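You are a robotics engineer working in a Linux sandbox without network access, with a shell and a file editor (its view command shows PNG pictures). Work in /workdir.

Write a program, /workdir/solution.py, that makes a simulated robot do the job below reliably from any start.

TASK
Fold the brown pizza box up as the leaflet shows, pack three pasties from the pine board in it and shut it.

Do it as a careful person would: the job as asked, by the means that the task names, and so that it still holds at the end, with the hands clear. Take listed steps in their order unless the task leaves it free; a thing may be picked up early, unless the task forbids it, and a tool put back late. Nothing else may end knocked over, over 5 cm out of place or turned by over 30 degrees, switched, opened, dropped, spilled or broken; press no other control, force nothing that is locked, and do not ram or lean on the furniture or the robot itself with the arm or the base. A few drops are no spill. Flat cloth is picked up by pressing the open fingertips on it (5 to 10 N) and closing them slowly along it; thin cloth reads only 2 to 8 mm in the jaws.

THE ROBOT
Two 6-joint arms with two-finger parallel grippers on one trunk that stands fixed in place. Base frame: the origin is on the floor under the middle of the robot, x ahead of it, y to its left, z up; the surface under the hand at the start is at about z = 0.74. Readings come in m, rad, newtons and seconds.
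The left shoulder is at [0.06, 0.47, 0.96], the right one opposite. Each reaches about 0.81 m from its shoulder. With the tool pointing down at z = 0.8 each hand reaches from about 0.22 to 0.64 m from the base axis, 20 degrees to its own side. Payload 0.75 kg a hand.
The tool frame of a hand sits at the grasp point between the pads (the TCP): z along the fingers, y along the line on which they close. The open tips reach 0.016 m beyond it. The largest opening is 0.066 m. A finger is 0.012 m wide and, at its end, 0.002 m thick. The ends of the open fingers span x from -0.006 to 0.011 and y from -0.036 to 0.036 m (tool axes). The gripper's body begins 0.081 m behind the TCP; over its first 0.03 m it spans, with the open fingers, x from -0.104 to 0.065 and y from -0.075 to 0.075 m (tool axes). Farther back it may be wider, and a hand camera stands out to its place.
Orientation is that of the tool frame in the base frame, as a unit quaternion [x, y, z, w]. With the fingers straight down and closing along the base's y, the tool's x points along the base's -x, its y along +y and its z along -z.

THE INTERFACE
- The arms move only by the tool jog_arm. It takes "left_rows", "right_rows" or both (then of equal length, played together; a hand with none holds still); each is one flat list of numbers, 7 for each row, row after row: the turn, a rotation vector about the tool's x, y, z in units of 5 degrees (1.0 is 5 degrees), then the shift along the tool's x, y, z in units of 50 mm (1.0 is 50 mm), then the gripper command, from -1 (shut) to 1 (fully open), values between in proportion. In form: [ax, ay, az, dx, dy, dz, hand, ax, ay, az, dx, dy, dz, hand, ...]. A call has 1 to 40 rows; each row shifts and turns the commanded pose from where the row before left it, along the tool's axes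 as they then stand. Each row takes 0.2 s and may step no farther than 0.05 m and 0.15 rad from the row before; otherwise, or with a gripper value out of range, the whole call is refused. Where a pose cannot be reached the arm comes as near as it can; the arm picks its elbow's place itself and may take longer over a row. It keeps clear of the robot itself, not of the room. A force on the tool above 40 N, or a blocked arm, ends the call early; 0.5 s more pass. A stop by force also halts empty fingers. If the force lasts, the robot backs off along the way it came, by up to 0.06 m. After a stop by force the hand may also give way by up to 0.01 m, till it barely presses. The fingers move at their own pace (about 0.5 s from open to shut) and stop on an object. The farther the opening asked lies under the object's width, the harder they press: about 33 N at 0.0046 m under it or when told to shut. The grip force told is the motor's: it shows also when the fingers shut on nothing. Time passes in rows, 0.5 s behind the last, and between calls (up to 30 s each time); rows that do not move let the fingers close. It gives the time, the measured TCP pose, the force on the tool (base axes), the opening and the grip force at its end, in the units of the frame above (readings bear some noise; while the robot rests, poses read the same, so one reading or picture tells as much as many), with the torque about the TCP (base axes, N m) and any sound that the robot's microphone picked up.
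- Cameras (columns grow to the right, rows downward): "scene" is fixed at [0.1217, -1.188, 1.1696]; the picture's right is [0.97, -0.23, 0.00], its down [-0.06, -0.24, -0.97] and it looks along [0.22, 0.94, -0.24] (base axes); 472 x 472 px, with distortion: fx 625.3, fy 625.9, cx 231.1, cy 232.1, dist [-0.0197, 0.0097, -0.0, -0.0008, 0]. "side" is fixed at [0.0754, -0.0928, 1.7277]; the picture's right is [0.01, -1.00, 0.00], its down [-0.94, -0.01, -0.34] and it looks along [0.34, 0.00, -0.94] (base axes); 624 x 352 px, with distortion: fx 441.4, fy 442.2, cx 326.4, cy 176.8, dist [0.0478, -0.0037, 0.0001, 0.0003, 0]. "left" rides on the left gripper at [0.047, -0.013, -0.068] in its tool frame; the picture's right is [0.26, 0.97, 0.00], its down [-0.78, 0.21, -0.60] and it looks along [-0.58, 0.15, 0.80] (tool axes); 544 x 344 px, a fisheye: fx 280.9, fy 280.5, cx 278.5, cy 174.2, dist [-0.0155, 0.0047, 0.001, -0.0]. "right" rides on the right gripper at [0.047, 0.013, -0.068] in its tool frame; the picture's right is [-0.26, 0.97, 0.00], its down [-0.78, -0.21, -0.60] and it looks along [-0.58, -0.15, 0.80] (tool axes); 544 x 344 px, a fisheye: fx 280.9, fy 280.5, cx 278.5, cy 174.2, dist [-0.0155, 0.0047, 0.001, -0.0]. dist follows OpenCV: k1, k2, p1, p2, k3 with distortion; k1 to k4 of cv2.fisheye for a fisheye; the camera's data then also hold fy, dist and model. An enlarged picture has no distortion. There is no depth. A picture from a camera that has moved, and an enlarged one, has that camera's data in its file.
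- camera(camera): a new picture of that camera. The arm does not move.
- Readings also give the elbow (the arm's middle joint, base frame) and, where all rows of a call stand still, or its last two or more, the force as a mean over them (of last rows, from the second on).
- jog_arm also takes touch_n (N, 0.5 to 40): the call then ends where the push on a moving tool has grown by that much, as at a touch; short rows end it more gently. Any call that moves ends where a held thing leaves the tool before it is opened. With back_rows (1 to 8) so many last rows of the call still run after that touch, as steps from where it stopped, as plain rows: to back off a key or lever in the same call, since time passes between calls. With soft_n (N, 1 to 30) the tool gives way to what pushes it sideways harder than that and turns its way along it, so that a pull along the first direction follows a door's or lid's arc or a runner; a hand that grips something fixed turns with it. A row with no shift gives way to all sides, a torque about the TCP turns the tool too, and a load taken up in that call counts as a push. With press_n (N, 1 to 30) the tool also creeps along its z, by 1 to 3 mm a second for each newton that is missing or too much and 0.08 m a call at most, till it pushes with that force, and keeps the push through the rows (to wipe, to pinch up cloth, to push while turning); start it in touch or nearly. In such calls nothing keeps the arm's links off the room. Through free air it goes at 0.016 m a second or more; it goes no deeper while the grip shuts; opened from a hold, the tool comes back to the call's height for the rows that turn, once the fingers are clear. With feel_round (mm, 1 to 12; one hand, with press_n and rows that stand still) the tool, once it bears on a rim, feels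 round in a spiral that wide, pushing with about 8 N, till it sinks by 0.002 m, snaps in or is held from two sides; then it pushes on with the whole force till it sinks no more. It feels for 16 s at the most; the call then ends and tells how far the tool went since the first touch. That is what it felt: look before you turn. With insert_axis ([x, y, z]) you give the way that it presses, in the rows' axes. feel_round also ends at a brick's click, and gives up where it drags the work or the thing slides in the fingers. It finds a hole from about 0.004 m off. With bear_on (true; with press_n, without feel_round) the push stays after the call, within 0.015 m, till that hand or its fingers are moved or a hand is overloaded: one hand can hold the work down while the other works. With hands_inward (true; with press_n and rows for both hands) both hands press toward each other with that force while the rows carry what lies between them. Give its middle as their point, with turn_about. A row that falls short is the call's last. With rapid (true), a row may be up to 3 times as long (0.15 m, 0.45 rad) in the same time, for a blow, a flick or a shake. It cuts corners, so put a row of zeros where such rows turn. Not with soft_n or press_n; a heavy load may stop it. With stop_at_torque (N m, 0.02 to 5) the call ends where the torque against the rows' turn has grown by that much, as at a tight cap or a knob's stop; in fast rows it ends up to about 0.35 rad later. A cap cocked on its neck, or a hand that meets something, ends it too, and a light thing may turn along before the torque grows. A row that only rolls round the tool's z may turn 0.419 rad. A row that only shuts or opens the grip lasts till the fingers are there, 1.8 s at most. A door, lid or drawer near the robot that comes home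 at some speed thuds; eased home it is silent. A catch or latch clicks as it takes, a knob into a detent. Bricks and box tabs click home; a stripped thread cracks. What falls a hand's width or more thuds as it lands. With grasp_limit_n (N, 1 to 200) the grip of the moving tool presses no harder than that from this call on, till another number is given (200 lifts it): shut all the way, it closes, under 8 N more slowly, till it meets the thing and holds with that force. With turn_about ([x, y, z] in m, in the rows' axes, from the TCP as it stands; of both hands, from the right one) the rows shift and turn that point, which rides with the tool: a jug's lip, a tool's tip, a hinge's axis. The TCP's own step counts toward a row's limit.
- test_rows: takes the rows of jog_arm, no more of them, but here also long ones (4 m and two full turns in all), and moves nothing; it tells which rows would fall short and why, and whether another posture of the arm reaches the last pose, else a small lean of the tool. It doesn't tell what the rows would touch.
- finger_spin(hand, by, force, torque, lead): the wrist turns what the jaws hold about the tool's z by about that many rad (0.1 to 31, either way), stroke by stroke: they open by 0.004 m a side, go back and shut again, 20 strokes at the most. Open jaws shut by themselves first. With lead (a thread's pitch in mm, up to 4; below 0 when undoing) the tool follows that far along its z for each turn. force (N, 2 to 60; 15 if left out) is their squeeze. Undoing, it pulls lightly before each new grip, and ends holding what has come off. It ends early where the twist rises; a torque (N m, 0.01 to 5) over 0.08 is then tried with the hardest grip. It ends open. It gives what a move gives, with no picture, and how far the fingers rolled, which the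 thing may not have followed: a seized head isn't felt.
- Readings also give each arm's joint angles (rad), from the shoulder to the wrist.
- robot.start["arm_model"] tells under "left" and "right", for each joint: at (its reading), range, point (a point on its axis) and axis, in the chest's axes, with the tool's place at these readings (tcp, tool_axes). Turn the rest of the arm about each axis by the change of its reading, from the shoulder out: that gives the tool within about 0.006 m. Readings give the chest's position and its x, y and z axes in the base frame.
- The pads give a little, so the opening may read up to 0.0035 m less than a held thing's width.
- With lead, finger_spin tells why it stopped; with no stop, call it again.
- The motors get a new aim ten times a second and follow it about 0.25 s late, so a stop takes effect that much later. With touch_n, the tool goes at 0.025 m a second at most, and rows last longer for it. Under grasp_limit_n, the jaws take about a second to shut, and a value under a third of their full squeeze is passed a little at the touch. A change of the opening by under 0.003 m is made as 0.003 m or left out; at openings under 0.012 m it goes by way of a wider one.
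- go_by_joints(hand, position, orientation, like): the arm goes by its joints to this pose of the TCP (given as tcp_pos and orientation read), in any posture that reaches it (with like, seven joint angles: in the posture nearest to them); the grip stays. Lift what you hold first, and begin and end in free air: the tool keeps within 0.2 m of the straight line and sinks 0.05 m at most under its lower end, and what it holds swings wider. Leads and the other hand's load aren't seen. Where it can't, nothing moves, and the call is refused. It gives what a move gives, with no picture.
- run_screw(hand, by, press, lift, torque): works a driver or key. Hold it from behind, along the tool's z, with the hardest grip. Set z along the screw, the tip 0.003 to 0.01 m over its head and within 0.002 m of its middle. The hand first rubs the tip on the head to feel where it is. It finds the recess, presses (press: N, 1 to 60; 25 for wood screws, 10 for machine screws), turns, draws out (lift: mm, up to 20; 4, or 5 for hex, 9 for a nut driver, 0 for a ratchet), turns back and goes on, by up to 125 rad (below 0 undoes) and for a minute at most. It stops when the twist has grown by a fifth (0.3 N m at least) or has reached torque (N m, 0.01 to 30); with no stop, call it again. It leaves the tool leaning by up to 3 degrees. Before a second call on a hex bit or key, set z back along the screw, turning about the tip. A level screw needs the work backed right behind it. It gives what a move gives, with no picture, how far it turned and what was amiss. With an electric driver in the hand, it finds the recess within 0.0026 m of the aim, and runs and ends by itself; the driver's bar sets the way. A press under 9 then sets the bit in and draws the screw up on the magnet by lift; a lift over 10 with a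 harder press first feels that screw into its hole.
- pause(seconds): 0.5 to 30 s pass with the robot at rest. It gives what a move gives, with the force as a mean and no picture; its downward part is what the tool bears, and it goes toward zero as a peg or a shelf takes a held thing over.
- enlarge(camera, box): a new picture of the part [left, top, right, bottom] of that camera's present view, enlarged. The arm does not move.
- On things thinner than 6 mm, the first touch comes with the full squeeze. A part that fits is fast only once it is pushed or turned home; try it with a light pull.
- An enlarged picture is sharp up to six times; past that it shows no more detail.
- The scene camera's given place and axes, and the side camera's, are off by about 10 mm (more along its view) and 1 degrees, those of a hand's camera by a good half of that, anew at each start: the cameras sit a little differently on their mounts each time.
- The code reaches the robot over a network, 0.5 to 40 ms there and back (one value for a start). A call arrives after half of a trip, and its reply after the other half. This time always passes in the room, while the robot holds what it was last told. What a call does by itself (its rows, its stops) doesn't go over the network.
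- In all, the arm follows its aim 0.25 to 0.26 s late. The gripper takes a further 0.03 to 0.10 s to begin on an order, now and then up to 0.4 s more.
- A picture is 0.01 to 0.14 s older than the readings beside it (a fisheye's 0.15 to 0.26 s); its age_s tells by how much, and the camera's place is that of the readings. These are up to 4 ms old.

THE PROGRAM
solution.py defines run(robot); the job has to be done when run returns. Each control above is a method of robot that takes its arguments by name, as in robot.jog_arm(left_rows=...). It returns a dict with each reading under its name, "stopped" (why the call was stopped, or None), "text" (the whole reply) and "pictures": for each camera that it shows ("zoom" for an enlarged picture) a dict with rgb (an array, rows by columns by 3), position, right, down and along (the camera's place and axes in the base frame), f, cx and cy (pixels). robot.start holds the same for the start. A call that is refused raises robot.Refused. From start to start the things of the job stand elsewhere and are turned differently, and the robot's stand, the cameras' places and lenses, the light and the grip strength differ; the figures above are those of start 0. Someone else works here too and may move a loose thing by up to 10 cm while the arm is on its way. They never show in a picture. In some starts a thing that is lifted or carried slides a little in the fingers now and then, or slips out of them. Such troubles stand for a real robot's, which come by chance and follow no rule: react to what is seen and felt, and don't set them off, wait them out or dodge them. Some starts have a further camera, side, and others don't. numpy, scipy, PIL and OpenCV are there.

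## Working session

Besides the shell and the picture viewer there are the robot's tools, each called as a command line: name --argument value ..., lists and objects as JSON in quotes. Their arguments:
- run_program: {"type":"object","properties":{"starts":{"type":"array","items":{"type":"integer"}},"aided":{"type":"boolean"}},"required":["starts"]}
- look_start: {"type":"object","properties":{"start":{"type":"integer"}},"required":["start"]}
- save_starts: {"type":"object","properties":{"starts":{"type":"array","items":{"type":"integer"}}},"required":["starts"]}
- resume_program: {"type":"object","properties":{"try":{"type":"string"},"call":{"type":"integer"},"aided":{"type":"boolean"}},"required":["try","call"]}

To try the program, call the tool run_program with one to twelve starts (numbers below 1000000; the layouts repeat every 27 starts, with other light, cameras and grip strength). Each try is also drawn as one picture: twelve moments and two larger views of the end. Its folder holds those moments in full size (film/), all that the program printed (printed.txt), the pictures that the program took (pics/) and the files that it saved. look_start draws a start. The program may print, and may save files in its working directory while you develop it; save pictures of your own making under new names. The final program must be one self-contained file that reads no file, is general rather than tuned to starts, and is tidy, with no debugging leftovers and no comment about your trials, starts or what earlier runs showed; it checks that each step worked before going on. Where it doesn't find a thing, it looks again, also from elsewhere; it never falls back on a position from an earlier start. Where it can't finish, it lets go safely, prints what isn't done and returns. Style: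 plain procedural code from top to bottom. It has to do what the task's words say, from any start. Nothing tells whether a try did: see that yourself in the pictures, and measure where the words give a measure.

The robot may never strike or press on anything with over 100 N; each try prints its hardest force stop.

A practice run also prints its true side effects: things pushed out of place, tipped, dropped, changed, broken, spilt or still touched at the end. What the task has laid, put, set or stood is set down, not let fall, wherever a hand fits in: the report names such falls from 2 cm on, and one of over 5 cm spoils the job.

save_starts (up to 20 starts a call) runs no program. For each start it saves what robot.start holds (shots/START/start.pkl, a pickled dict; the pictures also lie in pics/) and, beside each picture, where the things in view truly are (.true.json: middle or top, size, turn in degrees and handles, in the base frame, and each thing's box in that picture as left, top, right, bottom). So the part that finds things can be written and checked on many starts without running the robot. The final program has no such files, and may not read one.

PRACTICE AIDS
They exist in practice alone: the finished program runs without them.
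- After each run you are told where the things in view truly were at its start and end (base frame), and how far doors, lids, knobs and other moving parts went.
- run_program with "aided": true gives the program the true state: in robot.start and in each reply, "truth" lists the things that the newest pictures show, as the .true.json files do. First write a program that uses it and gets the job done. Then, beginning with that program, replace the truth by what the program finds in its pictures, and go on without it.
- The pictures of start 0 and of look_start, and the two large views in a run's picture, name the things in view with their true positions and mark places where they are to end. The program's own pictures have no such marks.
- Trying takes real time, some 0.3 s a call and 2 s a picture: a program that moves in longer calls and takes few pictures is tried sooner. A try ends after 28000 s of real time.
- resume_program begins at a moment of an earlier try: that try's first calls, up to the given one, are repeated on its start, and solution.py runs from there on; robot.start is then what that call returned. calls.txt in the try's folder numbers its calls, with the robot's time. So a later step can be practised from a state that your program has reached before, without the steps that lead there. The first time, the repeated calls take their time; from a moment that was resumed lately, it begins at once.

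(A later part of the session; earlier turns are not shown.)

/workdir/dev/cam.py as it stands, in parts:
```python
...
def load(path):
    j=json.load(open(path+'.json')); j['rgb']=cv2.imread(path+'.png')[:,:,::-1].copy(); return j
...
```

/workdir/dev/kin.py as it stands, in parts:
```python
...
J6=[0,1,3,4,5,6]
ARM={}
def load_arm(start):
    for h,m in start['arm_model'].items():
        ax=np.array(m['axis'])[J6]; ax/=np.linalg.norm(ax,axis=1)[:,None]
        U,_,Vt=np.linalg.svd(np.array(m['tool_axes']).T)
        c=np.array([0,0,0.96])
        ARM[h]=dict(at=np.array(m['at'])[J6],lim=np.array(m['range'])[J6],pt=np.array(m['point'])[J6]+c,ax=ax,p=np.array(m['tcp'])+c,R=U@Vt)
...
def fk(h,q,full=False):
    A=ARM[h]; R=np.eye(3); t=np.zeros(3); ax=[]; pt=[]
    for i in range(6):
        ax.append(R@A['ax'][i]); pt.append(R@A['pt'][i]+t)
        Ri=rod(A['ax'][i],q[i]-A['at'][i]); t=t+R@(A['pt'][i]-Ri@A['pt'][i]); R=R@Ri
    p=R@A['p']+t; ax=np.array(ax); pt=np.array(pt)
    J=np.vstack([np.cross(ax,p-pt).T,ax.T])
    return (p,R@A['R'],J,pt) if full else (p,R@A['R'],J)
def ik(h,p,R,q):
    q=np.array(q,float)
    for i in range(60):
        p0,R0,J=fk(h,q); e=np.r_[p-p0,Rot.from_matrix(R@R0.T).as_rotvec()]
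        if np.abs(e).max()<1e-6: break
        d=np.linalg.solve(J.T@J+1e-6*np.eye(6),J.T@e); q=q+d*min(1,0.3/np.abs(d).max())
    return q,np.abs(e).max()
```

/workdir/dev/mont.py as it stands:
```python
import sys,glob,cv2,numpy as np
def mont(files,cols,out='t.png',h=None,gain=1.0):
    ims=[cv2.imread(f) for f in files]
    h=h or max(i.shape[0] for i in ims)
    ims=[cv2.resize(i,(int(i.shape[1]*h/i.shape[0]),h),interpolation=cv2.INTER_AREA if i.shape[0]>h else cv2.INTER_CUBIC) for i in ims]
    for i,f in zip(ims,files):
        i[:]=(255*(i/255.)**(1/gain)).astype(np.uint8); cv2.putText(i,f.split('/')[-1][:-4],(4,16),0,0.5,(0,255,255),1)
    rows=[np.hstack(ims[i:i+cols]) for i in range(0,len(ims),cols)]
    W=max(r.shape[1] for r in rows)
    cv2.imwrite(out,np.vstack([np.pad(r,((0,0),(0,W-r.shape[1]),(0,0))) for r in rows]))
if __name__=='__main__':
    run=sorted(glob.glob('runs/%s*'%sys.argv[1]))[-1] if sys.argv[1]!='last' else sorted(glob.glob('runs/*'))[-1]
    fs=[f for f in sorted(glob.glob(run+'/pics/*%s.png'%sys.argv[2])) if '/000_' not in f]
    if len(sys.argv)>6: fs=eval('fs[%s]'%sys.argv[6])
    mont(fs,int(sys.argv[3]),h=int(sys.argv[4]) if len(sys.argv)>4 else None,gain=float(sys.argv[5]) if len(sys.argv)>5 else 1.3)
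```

```bash
cd /workdir; cat > dev/x.py <<'E'
# experiment helpers
import numpy as np, time, pickle, os, copy, sys
sys.path.insert(0,'/workdir/dev')
from scipy.spatial.transform import Rotation as Rot
from kin import *
np.set_printoptions(linewidth=200,suppress=True,precision=1)
S={}; A={}
H=('left','right')
KP=np.array([50,265,227,20,50,10.])
def Rz(a): return Rot.from_euler('z',a,degrees=True).as_matrix()
def Rx(a): return Rot.from_euler('x',a,degrees=True).as_matrix()
def Ry(a): return Rot.from_euler('y',a,degrees=True).as_matrix()
DOWN=np.diag([-1.,1,-1])
def meas(h):
    r=S['r']; return np.array(r[h+'_tcp_pos']),Rot.from_quat(r[h+'_orientation']).as_matrix()
def qmeas(h): return ik(h,*meas(h),np.array(S['r'][h+'_joint angles'])[J6])[0]
def init(robot,resume=None):
    S['robot']=robot; S['r']=robot.start; S['log']=[]; S['n']=0
    if resume:
        st=pickle.load(open('/workdir/shots/%d/start.pkl'%(int(resume[0].split('start')[1].split('_')[0])),'rb'))
        L=pickle.load(open('/workdir/runs/%s/log.pkl'%resume[0],'rb'))
        e=[e for e in L if e['n']<=resume[1]][-1]; A.update(copy.deepcopy(e['A'])); S['n']=resume[1]; S['log']=[x for x in L if x['n']<=resume[1]]
        S['r']=dict(e['r'],**robot.start); S['cams']=st['pictures']; load_arm(st); return
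    load_arm(robot.start); S['cams']=robot.start['pictures']
    for h in H:
        p,R=meas(h); q=qmeas(h)
        A[h]=dict(p=p,R=R,q=q,z=np.zeros(6),bias=np.zeros(6),F=np.zeros(3),g=1.0,cmd=None)
        A[h]['cmd']=(p,DOWN); A[h]['bias']=ik(h,p,DOWN,q)[0]-q-ff(h,q,np.zeros(6),np.zeros(3))
def ff(h,q,z,F):
    p,R,J,pt=fk(h,q,True); rr=np.hypot(*(pt[4,:2]-pt[1,:2]))-0.45; re=np.hypot(*(pt[4,:2]-pt[2,:2]))-0.25
    band=np.array([1.8,13+26*rr,6.5+10*re,2.5,2.5,2.5])*1e-3
    sag=np.array([0,-19-50*rr,-7-40*re,0,0,0])*1e-3
    return z*band+sag+J[:3].T@F/KP
def go(left=None,right=None,v=0.025,w=0.11,hold=0,learn=0,**kw):
    """each hand: list of dict(p,R,g,F); waypoints are synchronised"""
    W={h:p for h,p in (('left',left),('right',right)) if p}
    n=max(len(p) for p in W.values())
    cur={h:copy.deepcopy(A[h]) for h in W}; rows={h:[] for h in W}; states={h:[] for h in W}
    for i in range(n):
        tg={h:{**{k:cur[h][k] for k in 'pRgF'},**p[min(i,len(p)-1)]} for h,p in W.items()}
        k=max(1,*[int(np.ceil(max(np.linalg.norm(tg[h]['p']-cur[h]['p'])/v,Rot.from_matrix(cur[h]['R'].T@tg[h]['R']).magnitude()/w,tg[h].get('n',1))-1e-9)) for h in W])
        a0={h:dict(cur[h]) for h in W}
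        for j in range(k):
            t=(j+1)/k; new={}
            for h in W:
                a=dict(cur[h]); b=a0[h]; c=tg[h]
                a['p']=b['p']+t*(c['p']-b['p']); a['R']=b['R']@Rot.from_rotvec(t*Rot.from_matrix(b['R'].T@c['R']).as_rotvec()).as_matrix()
                a['g']=b['g']+t*(c['g']-b['g']); a['F']=b['F']+t*(np.array(c['F'],float)-b['F'])
                q,err=ik(h,a['p'],a['R'],a['q'])
                if err>1e-4 or (q<ARM[h]['lim'][:,0]).any() or (q>ARM[h]['lim'][:,1]).any(): raise ValueError(f"{h} cannot reach {a['p']*1000} {q} {err}")
                a['z']=np.clip(a['z']+(q-a['q'])/0.001,-1,1); a['q']=q
                a['cmd']=fk(h,q+ff(h,q,a['z'],a['F'])+a['bias'])[:2]; new[h]=a
            st={h:(Rot.from_matrix(cur[h]['cmd'][1].T@new[h]['cmd'][1]).as_rotvec(),new[h]['cmd'][0]-cur[h]['cmd'][0]) for h in W}
            m=max(int(np.ceil(max(np.linalg.norm(st[h][0])/0.148,np.linalg.norm(st[h][1])/0.049,1e-9))) for h in W)
            for h in W:
                p,R=cur[h]['cmd']
                for _ in range(m):
                    rows[h].append([*(st[h][0]/m/np.radians(5)),*(R.T@st[h][1]/m/0.05),float(np.clip(new[h]['g'],-1,1))])
                    p=p+st[h][1]/m; R=R@Rot.from_rotvec(st[h][0]/m).as_matrix(); states[h].append(dict(new[h],cmd=(p,R)))
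                cur[h]=new[h]
    for h in W:
        rows[h]+=[[0]*6+[rows[h][-1][6]]]*hold; states[h]+=[cur[h]]*hold
    N=len(next(iter(rows.values())))
    for a in range(0,N,40):
        r=S['robot'].jog_arm(**{h+'_rows':[float(x) for q in rows[h][a:a+40] for x in q] for h in W},**kw)
        S['r']=r; S['n']+=1
        for h in W: A[h]=states[h][min(a+40,N)-1]
        if learn and a+40>=N:
            for h in W: A[h]['bias']=A[h]['bias']+learn*(A[h]['q']-qmeas(h))
        S['log'].append(dict(r={k:x for k,x in r.items() if k!='pictures'},A=copy.deepcopy(A),n=S['n']))
        pickle.dump(S['log'],open('log.pkl','wb'))
        extra=[l for l in r['text'].split('\n') if not l.startswith(('left_','right_','chest','time_s','left joints allow','right joints allow'))]
        if extra: print('  !!',extra)
        if r['stopped']: raise RuntimeError(r['stopped'])
    return r
def truth():
    return {(t['name'][16:] or 'base') if 'pizza' in t['name'] else t['name']:t for t in S['r'].get('truth',[])}
def pic(c):
    r=S['robot'].camera(camera=c); S['n']+=1; S['r']=dict(S['r'],truth=r.get('truth',[])); return r['pictures'][c]
def proj(p,P):
    q=np.array([p['right'],p['down'],p['along']])@(np.array(P)-p['position']); return np.array([p['cx']+p['f']*q[0]/q[2],p['cy']+p['f']*q[1]/q[2]]),q[2]
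def zoom(c,P,size):
    p=S['cams'][c]
    (x,y),d=proj(p,P); h,w=p['rgb'].shape[:2]; s=size/2*p['f']/d; sx=s*w/h
    x=np.clip(x,sx,w-sx); y=np.clip(y,s,h-s)
    r=S['robot'].enlarge(camera=c,box=[int(max(0,x-sx)),int(max(0,y-s)),int(min(w,x+sx)),int(min(h,y+s))]); S['n']+=1; S['r']=dict(S['r'],truth=r.get('truth',[]))
    return r['pictures']['zoom']
def setbox(x,y,yaw): S['box']=(np.array([x,y,0.74]),Rz(yaw))
def B(u,v,z): return S['box'][0]+S['box'][1]@np.array([u,v,z])/1000
def wp(p,Rb,w,f=0,F=(0,0,0),n=1):
    """waypoint: fingertip f (-1,0,1 along tool y) at box point p (mm), opening w (mm), pushing with F (box axes)"""
    R=S['box'][1]@Rb
    return dict(p=B(*p)-R@np.array([0.0025,f*w/2000,0.016]),R=R,g=w/33-1,F=S['box'][1]@np.array(F,float),n=n)
def tip(h,f=0):
    p,R=meas(h); return np.round(S['box'][1].T@(p+R@np.array([0.0025,f*S['r'][h+'_width']/2,0.016])-S['box'][0])*1000,1)
def sh(tag,h,f,*parts):
    T=truth(); o=f"{S['n']} {tag} {tip(h,f)} F{np.array(S['r'][h+'_force']).round().astype(int)} w{S['r'][h+'_width']*1e3:.0f}"
    for n in parts:
        if n=='base' and n in T: o+=f" b{(np.array(T[n]['centre'])*1e3).astype(int)} {T[n]['yaw']:.0f} t{T[n]['tilt']}"
        else: o+=f" {T[n]['now'] if n in T else '?'}"
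    print(o)
E
cat > solution.py <<'E'
exec(open('/workdir/dev/x.py').read())
def run(robot):
    init(robot); setbox(0.404,0.031,1)
    RL=Rx(-28)@DOWN
    R0=Rx(15)@Rz(-90)@DOWN      # tool y = +u
    P=('left side','base')
    RR=Ry(-12)@R0
    go(left=[wp((40,20,150),RL,0),wp((40,-25,30),RL,0)],right=[wp((-145,-150,200),RR,66,-1),wp((-145,-30,100),RR,66,-1),wp((-145,-30,30),RR,66,-1)],learn=1)
    sh('L','left',0); sh('R','right',-1)
    go(left=[wp((40,-25,14),RL,0)],right=[wp((-143,-30,12),RR,66,-1)],learn=1,v=0.01)
    sh('L','left',0); sh('R','right',-1)
    go(left=[wp((40,-25,4.5),RL,0),wp((40,-25,4.5),RL,0,F=(0,0,-25),n=3)],right=[wp((-143,-30,1.5),RR,66,-1),wp((-143,-30,1.5),RR,66,-1,F=(0,0,-2))],v=0.005)
    sh('L','left',0); sh('R','right',-1,*P)
    go(right=[wp((-131,-30,1.5),RR,66,-1,F=(0,0,-2))],v=0.005); sh('slide','right',-1,*P)
    go(left=[wp((40,-25,4.5),RL,0,F=(-8,0,-25),n=3)],right=[wp((-131,-30,1.5),RR,66,-1,F=(12,0,-2),n=3)],v=0.005); sh('push','right',-1,*P)
    pic('right')
    for u,z,F in ((-131,5,12),(-130,10,10),(-128,16,5),(-120,26,2),(-110,34,0)):
        go(right=[wp((u,-30,z),RR,66,-1,F=(F,0,0))],v=0.01); sh(f'{u},{z}','right',-1,*P)
        if z in(10,26): pic('right')
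    for u,z in ((-92,36),(-84,32)):
        go(right=[wp((u,-30,z),RR,66,-1)],v=0.005); sh(f'{u},{z}','right',-1,*P)
    for u in (-80,-70):
        go(right=[wp((u,-30,30),RR,66,-1)],v=0.01); sh(f'push {u}','right',-1,*P)
        go(right=[wp((-125,-30,36),RR,66,-1)],v=0.01); sh(f'back','right',-1,*P)
    pic('right')
E
```

```text
(no output)
```

run_program --starts '[8]' --aided true

```text
start 8: the program ran to its end; ended at 23 s after 20 calls; force stops 0; side effects: oven box is still touched; picture: runs/012_start8/film.png
truly, at the start (base frame, m): brown pizza box middle [0.404, 0.031, 0.741], turned 1.0 degrees; pasty middle [0.43, -0.31, 0.764], turned -107.0 degrees; brown pizza box inside top [0.404, 0.033, 0.743], turned 1.0 degrees; pasty middle [0.508, -0.326, 0.764], turned -99.0 degrees; pasty middle [0.352, -0.294, 0.764], turned -96.0 degrees; brown pizza box left side middle [0.289, 0.029, 0.741], turned to 0.0 degrees (shut 90.0, open 0.0); brown pizza box left front ear middle [0.291, -0.093, 0.741], turned to -0.0 degrees (shut 90.0, open 0.0); brown pizza box left back ear middle [0.287, 0.149, 0.741], turned to 0.0 degrees (shut 90.0, open 0.0); pine board middle [0.43, -0.31, 0.746], turned -102.0 degrees; brown pizza box front wall middle [0.406, -0.09, 0.741], turned to -0.0 degrees (shut 90.0, open 0.0); brown pizza box back wall middle [0.402, 0.152, 0.741], turned to -0.0 degrees (shut 90.0, open 0.0); brown pizza box wall top middle [0.407, -0.117, 0.741], turned to -0.0 degrees (shut 90.0, open 0.0); brown pizza box inner wall middle [0.407, -0.144, 0.741], turned to 0.0 degrees (shut 90.0, open 0.0); brown pizza box right side middle [0.52, 0.033, 0.741], turned to 0.0 degrees (shut 90.0, open 0.0); brown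 pizza box left lid wing middle [0.294, 0.269, 0.741], turned to 0.0 degrees (shut 90.0, open 0.0); brown pizza box right front ear middle [0.522, -0.089, 0.741], turned to -0.0 degrees (shut 90.0, open 0.0)
truly, at the end (base frame, m): brown pizza box middle [0.403, 0.031, 0.741], turned 1.0 degrees; pasty middle [0.43, -0.31, 0.764], turned -107.0 degrees; brown pizza box inside top [0.403, 0.033, 0.743], turned 1.0 degrees; pasty middle [0.508, -0.326, 0.764], turned -99.0 degrees; pasty middle [0.352, -0.294, 0.764], turned -96.0 degrees; brown pizza box left side middle [0.288, 0.029, 0.741], turned to 0.0 degrees (shut 90.0, open 0.0); brown pizza box right side middle [0.519, 0.033, 0.741], turned to 0.1 degrees (shut 90.0, open 0.0); brown pizza box front wall middle [0.405, -0.089, 0.741], turned to 0.0 degrees (shut 90.0, open 0.0); brown pizza box left front ear middle [0.29, -0.093, 0.742], turned to 0.0 degrees (shut 90.0, open 0.0); brown pizza box right front ear middle [0.521, -0.089, 0.742], turned to 0.0 degrees (shut 90.0, open 0.0); brown pizza box wall top middle [0.406, -0.117, 0.742], turned to -0.0 degrees (shut 90.0, open 0.0); brown pizza box back wall middle [0.401, 0.152, 0.741], turned to 0.0 degrees (shut 90.0, open 0.0); brown pizza box right back ear middle [0.517, 0.154, 0.742], turned to 0.0 degrees (shut 90.0, open 0.0); brown pizza box left back ear middle [0.286, 0.149, 0.742], turned to 0.1 degrees (shut 90.0, open 0.0); brown pizza box inner wall middle [0.406, -0.144, 0.742], turned to -0.0 degrees (shut 90.0, open 0.0); brown pizza box lid middle [0.399, 0.268, 0.742], turned to -0.0 degrees (shut 90.0, open 0.0)
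truly, parts that move: brown pizza box left side turns from 90 (shut) to 0 (open) degrees: 0 at the start, 0 to 9.9 on the way, 0 at the end; brown pizza box left front ear turns from 90 (shut) to 0 (open) degrees: -0 at the start, -0 to -0 on the way, 0 at the end; brown pizza box left back ear turns from 90 (shut) to 0 (open) degrees: 0 at the start, 0 to 0.1 on the way, 0.1 at the end; brown pizza box front wall turns from 90 (shut) to 0 (open) degrees: -0 at the start, -0 to -0 on the way, 0 at the end; brown pizza box back wall turns from 90 (shut) to 0 (open) degrees: -0 at the start, -0 to -0 on the way, 0 at the end; brown pizza box wall top turns from 90 (shut) to 0 (open) degrees: -0 at the start, -0 to -0 on the way, -0 at the end; brown pizza box inner wall turns from 90 (shut) to 0 (open) degrees: 0 at the start, 0 to 0 on the way, -0 at the end; brown pizza box right side turns from 90 (shut) to 0 (open) degrees: 0 at the start, 0 to 0.1 on the way, 0.1 at the end
1 L [ 36.  -19.5  26.8] F[-6  4  2] w0
1 R [-146.7  -34.9   28.7] F[1 1 3] w66
2 L [ 39.9 -25.5  14.3] F[-6  5  2] w0
2 R [-143.3  -31.1   10.7] F[-4 -5  3] w66
3 L [ 39.8 -24.9   4.6] F[ 2 -3 32] w0
3 R [-140.9  -27.5    1.7] F[-2 -1  4] w66 0.0 b[404  31 741] 1 t0
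4 slide [-140.4  -27.3    1.8] F[-7 -9  8] w66 0.0 b[404  31 741] 1 t0
5 push [-134.5  -26.7    1.5] F[-22  -5  12] w66 -0.0 b[404  31 741] 1 t0
7 -131,5 [-134.6  -26.8    1.5] F[-19   2  -4] w66 0.0 b[404  31 741] 1 t0
8 -130,10 [-134.5  -26.9    4.6] F[-17   2  -6] w66 3.7 b[404  31 741] 1 t0
10 -128,16 [-134.3  -27.6   10.1] F[-8  4 -6] w66 9.9 b[404  31 741] 1 t0
11 -120,26 [-108.2  -33.6   25.8] F[ 0  0 -5] w66 0.0 b[404  31 741] 1 t0
13 -110,34 [-108.9  -29.3   32.4] F[-1 -1 -4] w66 0.0 b[404  31 741] 1 t0
14 -92,36 [-91.4 -29.3  35.4] F[-4 -6  1] w66 0.0 b[404  31 741] 1 t0
15 -84,32 [-83.3 -29.2  31.2] F[-4 -6  2] w66 0.0 b[404  31 741] 1 t0
16 push -80 [-79.6 -30.1  28.9] F[-4 -7  2] w66 0.0 b[404  31 741] 1 t0
17 back [-124.   -28.7   34.7] F[ 4  8 -3] w66 0.0 b[404  31 741] 1 t0
18 push -70 [-68.2 -30.4  29.4] F[-4 -6  2] w66 0.0 b[403  31 741] 1 t0
19 back [-123.5  -28.7   35. ] F[ 3  8 -4] w66 0.0 b[403  31 741] 1 t0
```

```bash
cd /workdir; cat > solution.py <<'E'
exec(open('/workdir/dev/x.py').read())
def run(robot):
    init(robot,('012_start8',7)); setbox(0.404,0.031,1)
    RL=Rx(-28)@DOWN
    R0=Rx(15)@Rz(-90)@DOWN      # tool y = +u
    P=('left side','base')
    RR=Ry(-12)@R0
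    def arc(a,F=12,r=46):
        c,s=np.cos(np.radians(a)),np.sin(np.radians(a))
        return wp((-86.5-r*c,-28,2+r*s),RR,66,-1,F=(F*c,0,-F*s))
    for a in range(15,121,15):
        go(right=[arc(a-10),arc(a-5),arc(a)],v=0.01); sh(f'{a}','right',-1,*P)
        if a in(30,60,90,120): pic('right')
        if truth()['left side']['now']<a-25: break
    go(right=[wp((-110,-28,70),RR,66,-1),wp((-150,-28,70),RR,66,-1)]); pic('right'); sh('rel','right',-1,*P)
    go(right=[wp((-145,-28,20),RR,66,-1)]); sh('down','right',-1,*P)
    for u in (-95,-85,-75,-65,-55):
        go(right=[wp((u,-30,25),RR,66,-1)],v=0.01); sh(f'push {u}','right',-1,*P)
        go(right=[wp((-115,-30,25),RR,66,-1)],v=0.01); sh(f'back','right',-1,*P)
    pic('right')
    S['r']=robot.pause(seconds=20); sh(f'wait','right',-1,*P)
E
```

```text
(no output)
```

resume_program --try "012_start8" --call 7 --aided true

```text
start 8: the program ran to its end; ended at 51 s after 18 calls; force stops 0; side effects: oven box is still touched; picture: runs/013_start8/film.png
truly, at the start (base frame, m): brown pizza box middle [0.404, 0.031, 0.741], turned 1.0 degrees; pasty middle [0.43, -0.31, 0.764], turned -107.0 degrees; brown pizza box inside top [0.404, 0.033, 0.743], turned 1.0 degrees; pasty middle [0.508, -0.326, 0.764], turned -99.0 degrees; pasty middle [0.352, -0.294, 0.764], turned -96.0 degrees; brown pizza box left side middle [0.289, 0.029, 0.741], turned to 0.0 degrees (shut 90.0, open 0.0); brown pizza box left front ear middle [0.291, -0.093, 0.741], turned to -0.0 degrees (shut 90.0, open 0.0); brown pizza box left back ear middle [0.287, 0.149, 0.741], turned to 0.0 degrees (shut 90.0, open 0.0); pine board middle [0.43, -0.31, 0.746], turned -102.0 degrees; brown pizza box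 front wall middle [0.406, -0.09, 0.741], turned to -0.0 degrees (shut 90.0, open 0.0); brown pizza box back wall middle [0.402, 0.152, 0.741], turned to -0.0 degrees (shut 90.0, open 0.0); brown pizza box wall top middle [0.407, -0.117, 0.741], turned to -0.0 degrees (shut 90.0, open 0.0); brown pizza box inner wall middle [0.407, -0.144, 0.741], turned to 0.0 degrees (shut 90.0, open 0.0); brown pizza box right side middle [0.52, 0.033, 0.741], turned to 0.0 degrees (shut 90.0, open 0.0); brown pizza box left lid wing middle [0.294, 0.269, 0.741], turned to 0.0 degrees (shut 90.0, open 0.0); brown pizza box right front ear middle [0.522, -0.089, 0.741], turned to -0.0 degrees (shut 90.0, open 0.0)
truly, at the end (base frame, m): brown pizza box middle [0.402, 0.031, 0.741], turned 1.0 degrees; pasty middle [0.43, -0.31, 0.764], turned -107.0 degrees; brown pizza box inside top [0.402, 0.033, 0.743], turned 1.0 degrees; pasty middle [0.508, -0.326, 0.764], turned -99.0 degrees; pasty middle [0.352, -0.294, 0.764], turned -96.0 degrees; brown pizza box left side middle [0.286, 0.029, 0.741], turned to 0.0 degrees (shut 90.0, open 0.0); brown pizza box right side middle [0.518, 0.033, 0.741], turned to 0.1 degrees (shut 90.0, open 0.0); brown pizza box left front ear middle [0.289, -0.093, 0.742], turned to 0.0 degrees (shut 90.0, open 0.0); brown pizza box front wall middle [0.404, -0.089, 0.741], turned to 0.0 degrees (shut 90.0, open 0.0); brown pizza box right front ear middle [0.52, -0.089, 0.742], turned to 0.0 degrees (shut 90.0, open 0.0); brown pizza box wall top middle [0.405, -0.117, 0.742], turned to -0.0 degrees (shut 90.0, open 0.0); brown pizza box back wall middle [0.4, 0.152, 0.741], turned to 0.1 degrees (shut 90.0, open 0.0); brown pizza box left back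 ear middle [0.284, 0.149, 0.742], turned to 0.1 degrees (shut 90.0, open 0.0); brown pizza box right back ear middle [0.515, 0.154, 0.742], turned to 0.1 degrees (shut 90.0, open 0.0); brown pizza box inner wall middle [0.405, -0.144, 0.742], turned to -0.0 degrees (shut 90.0, open 0.0); brown pizza box lid middle [0.398, 0.268, 0.742], turned to -0.0 degrees (shut 90.0, open 0.0)
truly, parts that move: brown pizza box left side turns from 90 (shut) to 0 (open) degrees: 0 at the start, 0 to 6.5 on the way, 0 at the end; brown pizza box left front ear turns from 90 (shut) to 0 (open) degrees: -0 at the start, -0 to -0 on the way, 0 at the end; brown pizza box left back ear turns from 90 (shut) to 0 (open) degrees: 0 at the start, 0 to 0.1 on the way, 0.1 at the end; brown pizza box front wall turns from 90 (shut) to 0 (open) degrees: -0 at the start, -0 to -0 on the way, 0 at the end; brown pizza box back wall turns from 90 (shut) to 0 (open) degrees: -0 at the start, -0 to 0.1 on the way, 0.1 at the end; brown pizza box wall top turns from 90 (shut) to 0 (open) degrees: -0 at the start, -0 to -0 on the way, -0 at the end; brown pizza box inner wall turns from 90 (shut) to 0 (open) degrees: 0 at the start, 0 to 0 on the way, -0 at the end; brown pizza box right side turns from 90 (shut) to 0 (open) degrees: 0 at the start, 0 to 0.1 on the way, 0.1 at the end
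8 15 [-134.4  -27.     6.8] F[-16   5  -6] w66 6.5 b[404  31 741] 1 t0
9 30 [-69.4 -60.3  19.7] F[ 2 -1 -5] w66 0.0 b[404  31 741] 1 t0
12 rel [-149.5  -25.9   70.3] F[ 4  8 -2] w66 0.0 b[404  31 741] 1 t0
13 down [-144.7  -27.2   19.8] F[0 0 2] w66 0.0 b[404  31 741] 1 t0
14 push -95 [-93.5 -28.8  24.9] F[-5 -6  2] w66 0.0 b[404  31 741] 1 t0
15 back [-113.9  -28.    23.7] F[ 5  7 -4] w66 0.0 b[404  31 741] 1 t0
16 push -85 [-83.1 -29.2  24.3] F[-4 -6  2] w66 0.0 b[403  31 741] 1 t0
17 back [-114.   -28.5   24.2] F[ 4  7 -4] w66 0.0 b[403  31 741] 1 t0
18 push -75 [-73.3 -30.   25.1] F[-5 -7  1] w66 0.0 b[403  31 741] 1 t0
19 back [-114.1  -28.    23.8] F[ 4  8 -4] w66 0.0 b[403  31 741] 1 t0
20 push -65 [-64.5 -28.7  24.6] F[-5 -7  1] w66 0.0 b[403  31 741] 1 t0
21 back [-114.5  -27.6   23.9] F[ 5  8 -3] w66 0.0 b[403  31 741] 1 t0
22 push -55 [-59.6 -26.7  25.8] F[ -9 -12   3] w65 0.0 b[403  31 741] 1 t0
23 back [-114.5  -27.7   24.5] F[ 4  8 -3] w66 0.0 b[403  31 741] 1 t0
24 wait [-114.9  -27.3   27.9] F[ 1  2 -2] w66 0.0 b[402  31 741] 1 t0
```

```bash
cd /workdir; cat > solution.py <<'E'
exec(open('/workdir/dev/x.py').read())
def run(robot):
    init(robot,('012_start8',7)); setbox(0.404,0.031,1)
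    RL=Rx(-28)@DOWN
    R0=Rx(15)@Rz(-90)@DOWN      # tool y = +u
    P=('left side','base')
    RR=Ry(-12)@R0
    def arc(a,F=13,r=46):
        c,s=np.cos(np.radians(a)),np.sin(np.radians(a))
        return wp((-86.5-r*c,-28,2+r*s),RR,66,-1,F=(F*c,0,-F*s*0.7))
    last=0
    for a in range(5,121,5):
        go(right=[arc(a)],v=0.01); sh(f'{a}','right',-1,*P)
        if a%15==0: pic('right')
        if truth()['left side']['now']<last-5: break
        last=truth()['left side']['now']
    pic('right')
E
```

```text
(no output)
```

resume_program --try "012_start8" --call 7 --aided true

```text
start 8: the program crashed; ended at 14 s after 3 calls; force stops 0; side effects: oven box is still touched; picture: runs/014_start8/film.png
truly, at the start (base frame, m): brown pizza box middle [0.404, 0.031, 0.741], turned 1.0 degrees; pasty middle [0.43, -0.31, 0.764], turned -107.0 degrees; brown pizza box inside top [0.404, 0.033, 0.743], turned 1.0 degrees; pasty middle [0.508, -0.326, 0.764], turned -99.0 degrees; pasty middle [0.352, -0.294, 0.764], turned -96.0 degrees; brown pizza box left side middle [0.289, 0.029, 0.741], turned to 0.0 degrees (shut 90.0, open 0.0); brown pizza box left front ear middle [0.291, -0.093, 0.741], turned to -0.0 degrees (shut 90.0, open 0.0); brown pizza box left back ear middle [0.287, 0.149, 0.741], turned to 0.0 degrees (shut 90.0, open 0.0); pine board middle [0.43, -0.31, 0.746], turned -102.0 degrees; brown pizza box front wall middle [0.406, -0.09, 0.741], turned to -0.0 degrees (shut 90.0, open 0.0); brown pizza box back wall middle [0.402, 0.152, 0.741], turned to -0.0 degrees (shut 90.0, open 0.0); brown pizza box wall top middle [0.407, -0.117, 0.741], turned to -0.0 degrees (shut 90.0, open 0.0); brown pizza box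 inner wall middle [0.407, -0.144, 0.741], turned to 0.0 degrees (shut 90.0, open 0.0); brown pizza box right side middle [0.52, 0.033, 0.741], turned to 0.0 degrees (shut 90.0, open 0.0); brown pizza box left lid wing middle [0.294, 0.269, 0.741], turned to 0.0 degrees (shut 90.0, open 0.0); brown pizza box right front ear middle [0.522, -0.089, 0.741], turned to -0.0 degrees (shut 90.0, open 0.0)
truly, at the end (base frame, m): brown pizza box middle [0.405, 0.031, 0.741], turned 1.0 degrees; pasty middle [0.43, -0.31, 0.764], turned -107.0 degrees; brown pizza box inside top [0.405, 0.033, 0.743], turned 1.0 degrees; pasty middle [0.508, -0.326, 0.764], turned -99.0 degrees; pasty middle [0.352, -0.294, 0.764], turned -96.0 degrees; brown pizza box left side middle [0.289, 0.029, 0.742], turned to 0.9 degrees (shut 90.0, open 0.0); brown pizza box right side middle [0.52, 0.033, 0.742], turned to 0.0 degrees (shut 90.0, open 0.0); brown pizza box left front ear middle [0.292, -0.094, 0.742], turned to 0.0 degrees (shut 90.0, open 0.0); brown pizza box front wall middle [0.407, -0.09, 0.742], turned to 0.0 degrees (shut 90.0, open 0.0); brown pizza box right front ear middle [0.523, -0.089, 0.742], turned to 0.0 degrees (shut 90.0, open 0.0); brown pizza box wall top middle [0.408, -0.117, 0.742], turned to -0.0 degrees (shut 90.0, open 0.0); brown pizza box back wall middle [0.402, 0.152, 0.741], turned to 0.0 degrees (shut 90.0, open 0.0); brown pizza box left back ear middle [0.287, 0.149, 0.742], turned to 0.1 degrees (shut 90.0, open 0.0); brown pizza box right back ear middle [0.518, 0.153, 0.742], turned to 0.0 degrees (shut 90.0, open 0.0); brown pizza box inner wall middle [0.408, -0.144, 0.742], turned to -0.0 degrees (shut 90.0, open 0.0); brown pizza box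 lid middle [0.4, 0.267, 0.741], turned to -0.0 degrees (shut 90.0, open 0.0)
truly, parts that move: brown pizza box left side turns from 90 (shut) to 0 (open) degrees: 0 at the start, 0 to 1.9 on the way, 0.9 at the end; brown pizza box left front ear turns from 90 (shut) to 0 (open) degrees: -0 at the start, -0 to -0 on the way, 0 at the end; brown pizza box left back ear turns from 90 (shut) to 0 (open) degrees: 0 at the start, 0 to 0.1 on the way, 0.1 at the end; brown pizza box front wall turns from 90 (shut) to 0 (open) degrees: -0 at the start, -0 to -0 on the way, 0 at the end; brown pizza box back wall turns from 90 (shut) to 0 (open) degrees: -0 at the start, -0 to -0 on the way, 0 at the end; brown pizza box wall top turns from 90 (shut) to 0 (open) degrees: -0 at the start, -0 to -0 on the way, -0 at the end; brown pizza box inner wall turns from 90 (shut) to 0 (open) degrees: 0 at the start, 0 to 0 on the way, -0 at the end; brown pizza box right side turns from 90 (shut) to 0 (open) degrees: 0 at the start, 0 to 0 on the way, 0 at the end
8 5 [-134.7  -27.     1.7] F[-20  -1  -3] w66 0.2 b[404  31 741] 1 t0
9 10 [-134.6  -26.9    3. ] F[-20   3  -6] w66 1.9 b[404  31 741] 1 t0
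  !! ['stops so far: 1', 'stopped in row 1 (right hand): the arm was blocked (hand on something outside); the commanded pose is now the measured one']
Traceback (most recent call last):
  File "solution.py", line 13, in run
    go(right=[arc(a)],v=0.01); sh(f'{a}','right',-1,*P)
    ~~^^^^^^^^^^^^^^^^^^^^^^^
  File "<string>", line 74, in go
RuntimeError: stopped in row 1 (right hand): the arm was blocked (hand on something outside); the commanded pose is now the measured one
```

```bash
cd /workdir; cat > solution.py <<'E'
exec(open('/workdir/dev/x.py').read())
def run(robot):
    init(robot); setbox(0.404,0.031,1)
    R0=Rx(15)@Rz(90)@DOWN      # tool y = -u ; outer finger is +1
    P=('left side','base')
    def T(t): return Ry(-t)@R0
    go(left=[wp((-100,330,250),DOWN,66)],right=[wp((-75,-150,200),T(8),66,-1),wp((-75,-30,100),T(8),66,-1),wp((-75,-30,30),T(8),66,-1)],learn=1)
    go(right=[wp((-75,-30,20),T(8),66,-1)],learn=1,v=0.01); pic('right')
    go(right=[wp((-140.4,-30,1.5),T(8),66,1),wp((-140.4,-30,1.5),T(8),66,1,F=(0,0,-18),n=3)],v=0.005)
    for t in (8,6,4,2,0,-2):
        go(right=[wp((-140.4,-30,1.5),T(t),66,1,F=(0,0,-18))]); sh(f't{t}','right',1); print('    A',tip('right',-1),S['r']['right_moment'])
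        if t in (4,0): pic('right'); zoom('scene',B(-110,-30,10),0.12)
E
```

```text
(no output)
```

run_program --starts '[8]' --aided true

```text
start 8: the program ran to its end; ended at 13 s after 14 calls; force stops 0; side effects: oven box is still touched; picture: runs/015_start8/film.png
truly, at the start (base frame, m): brown pizza box middle [0.404, 0.031, 0.741], turned 1.0 degrees; pasty middle [0.43, -0.31, 0.764], turned -107.0 degrees; brown pizza box inside top [0.404, 0.033, 0.743], turned 1.0 degrees; pasty middle [0.508, -0.326, 0.764], turned -99.0 degrees; pasty middle [0.352, -0.294, 0.764], turned -96.0 degrees; brown pizza box left side middle [0.289, 0.029, 0.741], turned to 0.0 degrees (shut 90.0, open 0.0); brown pizza box left front ear middle [0.291, -0.093, 0.741], turned to -0.0 degrees (shut 90.0, open 0.0); brown pizza box left back ear middle [0.287, 0.149, 0.741], turned to 0.0 degrees (shut 90.0, open 0.0); pine board middle [0.43, -0.31, 0.746], turned -102.0 degrees; brown pizza box front wall middle [0.406, -0.09, 0.741], turned to -0.0 degrees (shut 90.0, open 0.0); brown pizza box back wall middle [0.402, 0.152, 0.741], turned to -0.0 degrees (shut 90.0, open 0.0); brown pizza box wall top middle [0.407, -0.117, 0.741], turned to -0.0 degrees (shut 90.0, open 0.0); brown pizza box inner wall middle [0.407, -0.144, 0.741], turned to 0.0 degrees (shut 90.0, open 0.0); brown pizza box right side middle [0.52, 0.033, 0.741], turned to 0.0 degrees (shut 90.0, open 0.0); brown pizza box left lid wing middle [0.294, 0.269, 0.741], turned to 0.0 degrees (shut 90.0, open 0.0); brown pizza box right front ear middle [0.522, -0.089, 0.741], turned to -0.0 degrees (shut 90.0, open 0.0)
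truly, at the end (base frame, m): brown pizza box middle [0.404, 0.031, 0.741], turned 1.0 degrees; pasty middle [0.43, -0.31, 0.764], turned -107.0 degrees; brown pizza box inside top [0.404, 0.033, 0.743], turned 1.0 degrees; pasty middle [0.508, -0.326, 0.764], turned -99.0 degrees; pasty middle [0.352, -0.294, 0.764], turned -96.0 degrees; brown pizza box left side middle [0.289, 0.029, 0.741], turned to 0.0 degrees (shut 90.0, open 0.0); brown pizza box left front ear middle [0.291, -0.093, 0.742], turned to 0.0 degrees (shut 90.0, open 0.0); brown pizza box front wall middle [0.406, -0.09, 0.742], turned to 0.0 degrees (shut 90.0, open 0.0); brown pizza box left back ear middle [0.287, 0.149, 0.741], turned to 0.0 degrees (shut 90.0, open 0.0); brown pizza box wall top middle [0.407, -0.117, 0.742], turned to -0.0 degrees (shut 90.0, open 0.0); brown pizza box inner wall middle [0.407, -0.144, 0.742], turned to -0.0 degrees (shut 90.0, open 0.0); brown pizza box back wall middle [0.402, 0.152, 0.741], turned to 0.0 degrees (shut 90.0, open 0.0); brown pizza box right side middle [0.52, 0.033, 0.742], turned to -0.0 degrees (shut 90.0, open 0.0); brown pizza box right front ear middle [0.522, -0.089, 0.742], turned to -0.0 degrees (shut 90.0, open 0.0); brown pizza box left lid wing middle [0.294, 0.269, 0.742], turned to 0.0 degrees (shut 90.0, open 0.0); brown pizza box right back ear middle [0.518, 0.153, 0.741], turned to 0.0 degrees (shut 90.0, open 0.0)
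truly, parts that move: brown pizza box left side turns from 90 (shut) to 0 (open) degrees: 0 at the start, 0 to 0 on the way, 0 at the end; brown pizza box left front ear turns from 90 (shut) to 0 (open) degrees: -0 at the start, -0 to -0 on the way, 0 at the end; brown pizza box left back ear turns from 90 (shut) to 0 (open) degrees: 0 at the start, 0 to 0 on the way, 0 at the end; brown pizza box front wall turns from 90 (shut) to 0 (open) degrees: -0 at the start, -0 to -0 on the way, 0 at the end; brown pizza box back wall turns from 90 (shut) to 0 (open) degrees: -0 at the start, -0 to -0 on the way, 0 at the end; brown pizza box wall top turns from 90 (shut) to 0 (open) degrees: -0 at the start, -0 to -0 on the way, -0 at the end; brown pizza box inner wall turns from 90 (shut) to 0 (open) degrees: 0 at the start, 0 to 0 on the way, -0 at the end; brown pizza box right side turns from 90 (shut) to 0 (open) degrees: 0 at the start, 0 to 0 on the way, -0 at the end
5 t8 [-140.3  -30.5    2.3] F[ 0 -1 24] w66
    A [-75.3 -31.4  10.7] [-0.28, 0.76, 0.12]
6 t6 [-140.4  -30.4    2.3] F[-4 -7 22] w66
    A [-74.8 -31.2   8.8] [-0.09, 0.61, 0.06]
7 t4 [-140.7  -30.2    2.6] F[-4 -5 22] w66
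    A [-74.9 -30.8   7. ] [-0.02, 0.62, 0.06]
10 t2 [-140.9  -29.9    2.5] F[-3 -5 22] w66
    A [-75.  -30.5   4.5] [-0.02, 0.6, 0.07]
11 t0 [-140.5  -30.2    2.9] F[-5 -8 23] w66
    A [-74.9 -30.4   3.2] [0.04, -0.68, -0.3]
14 t-2 [-140.   -31.2    5. ] F[ -9 -14  28] w65
    A [-74.9 -30.1   3.2] [-0.05, -0.92, -0.3]
```

```bash
cd /workdir; python3 dev/mont.py last "" 3 344 1.5
```

```text
(no output)
```

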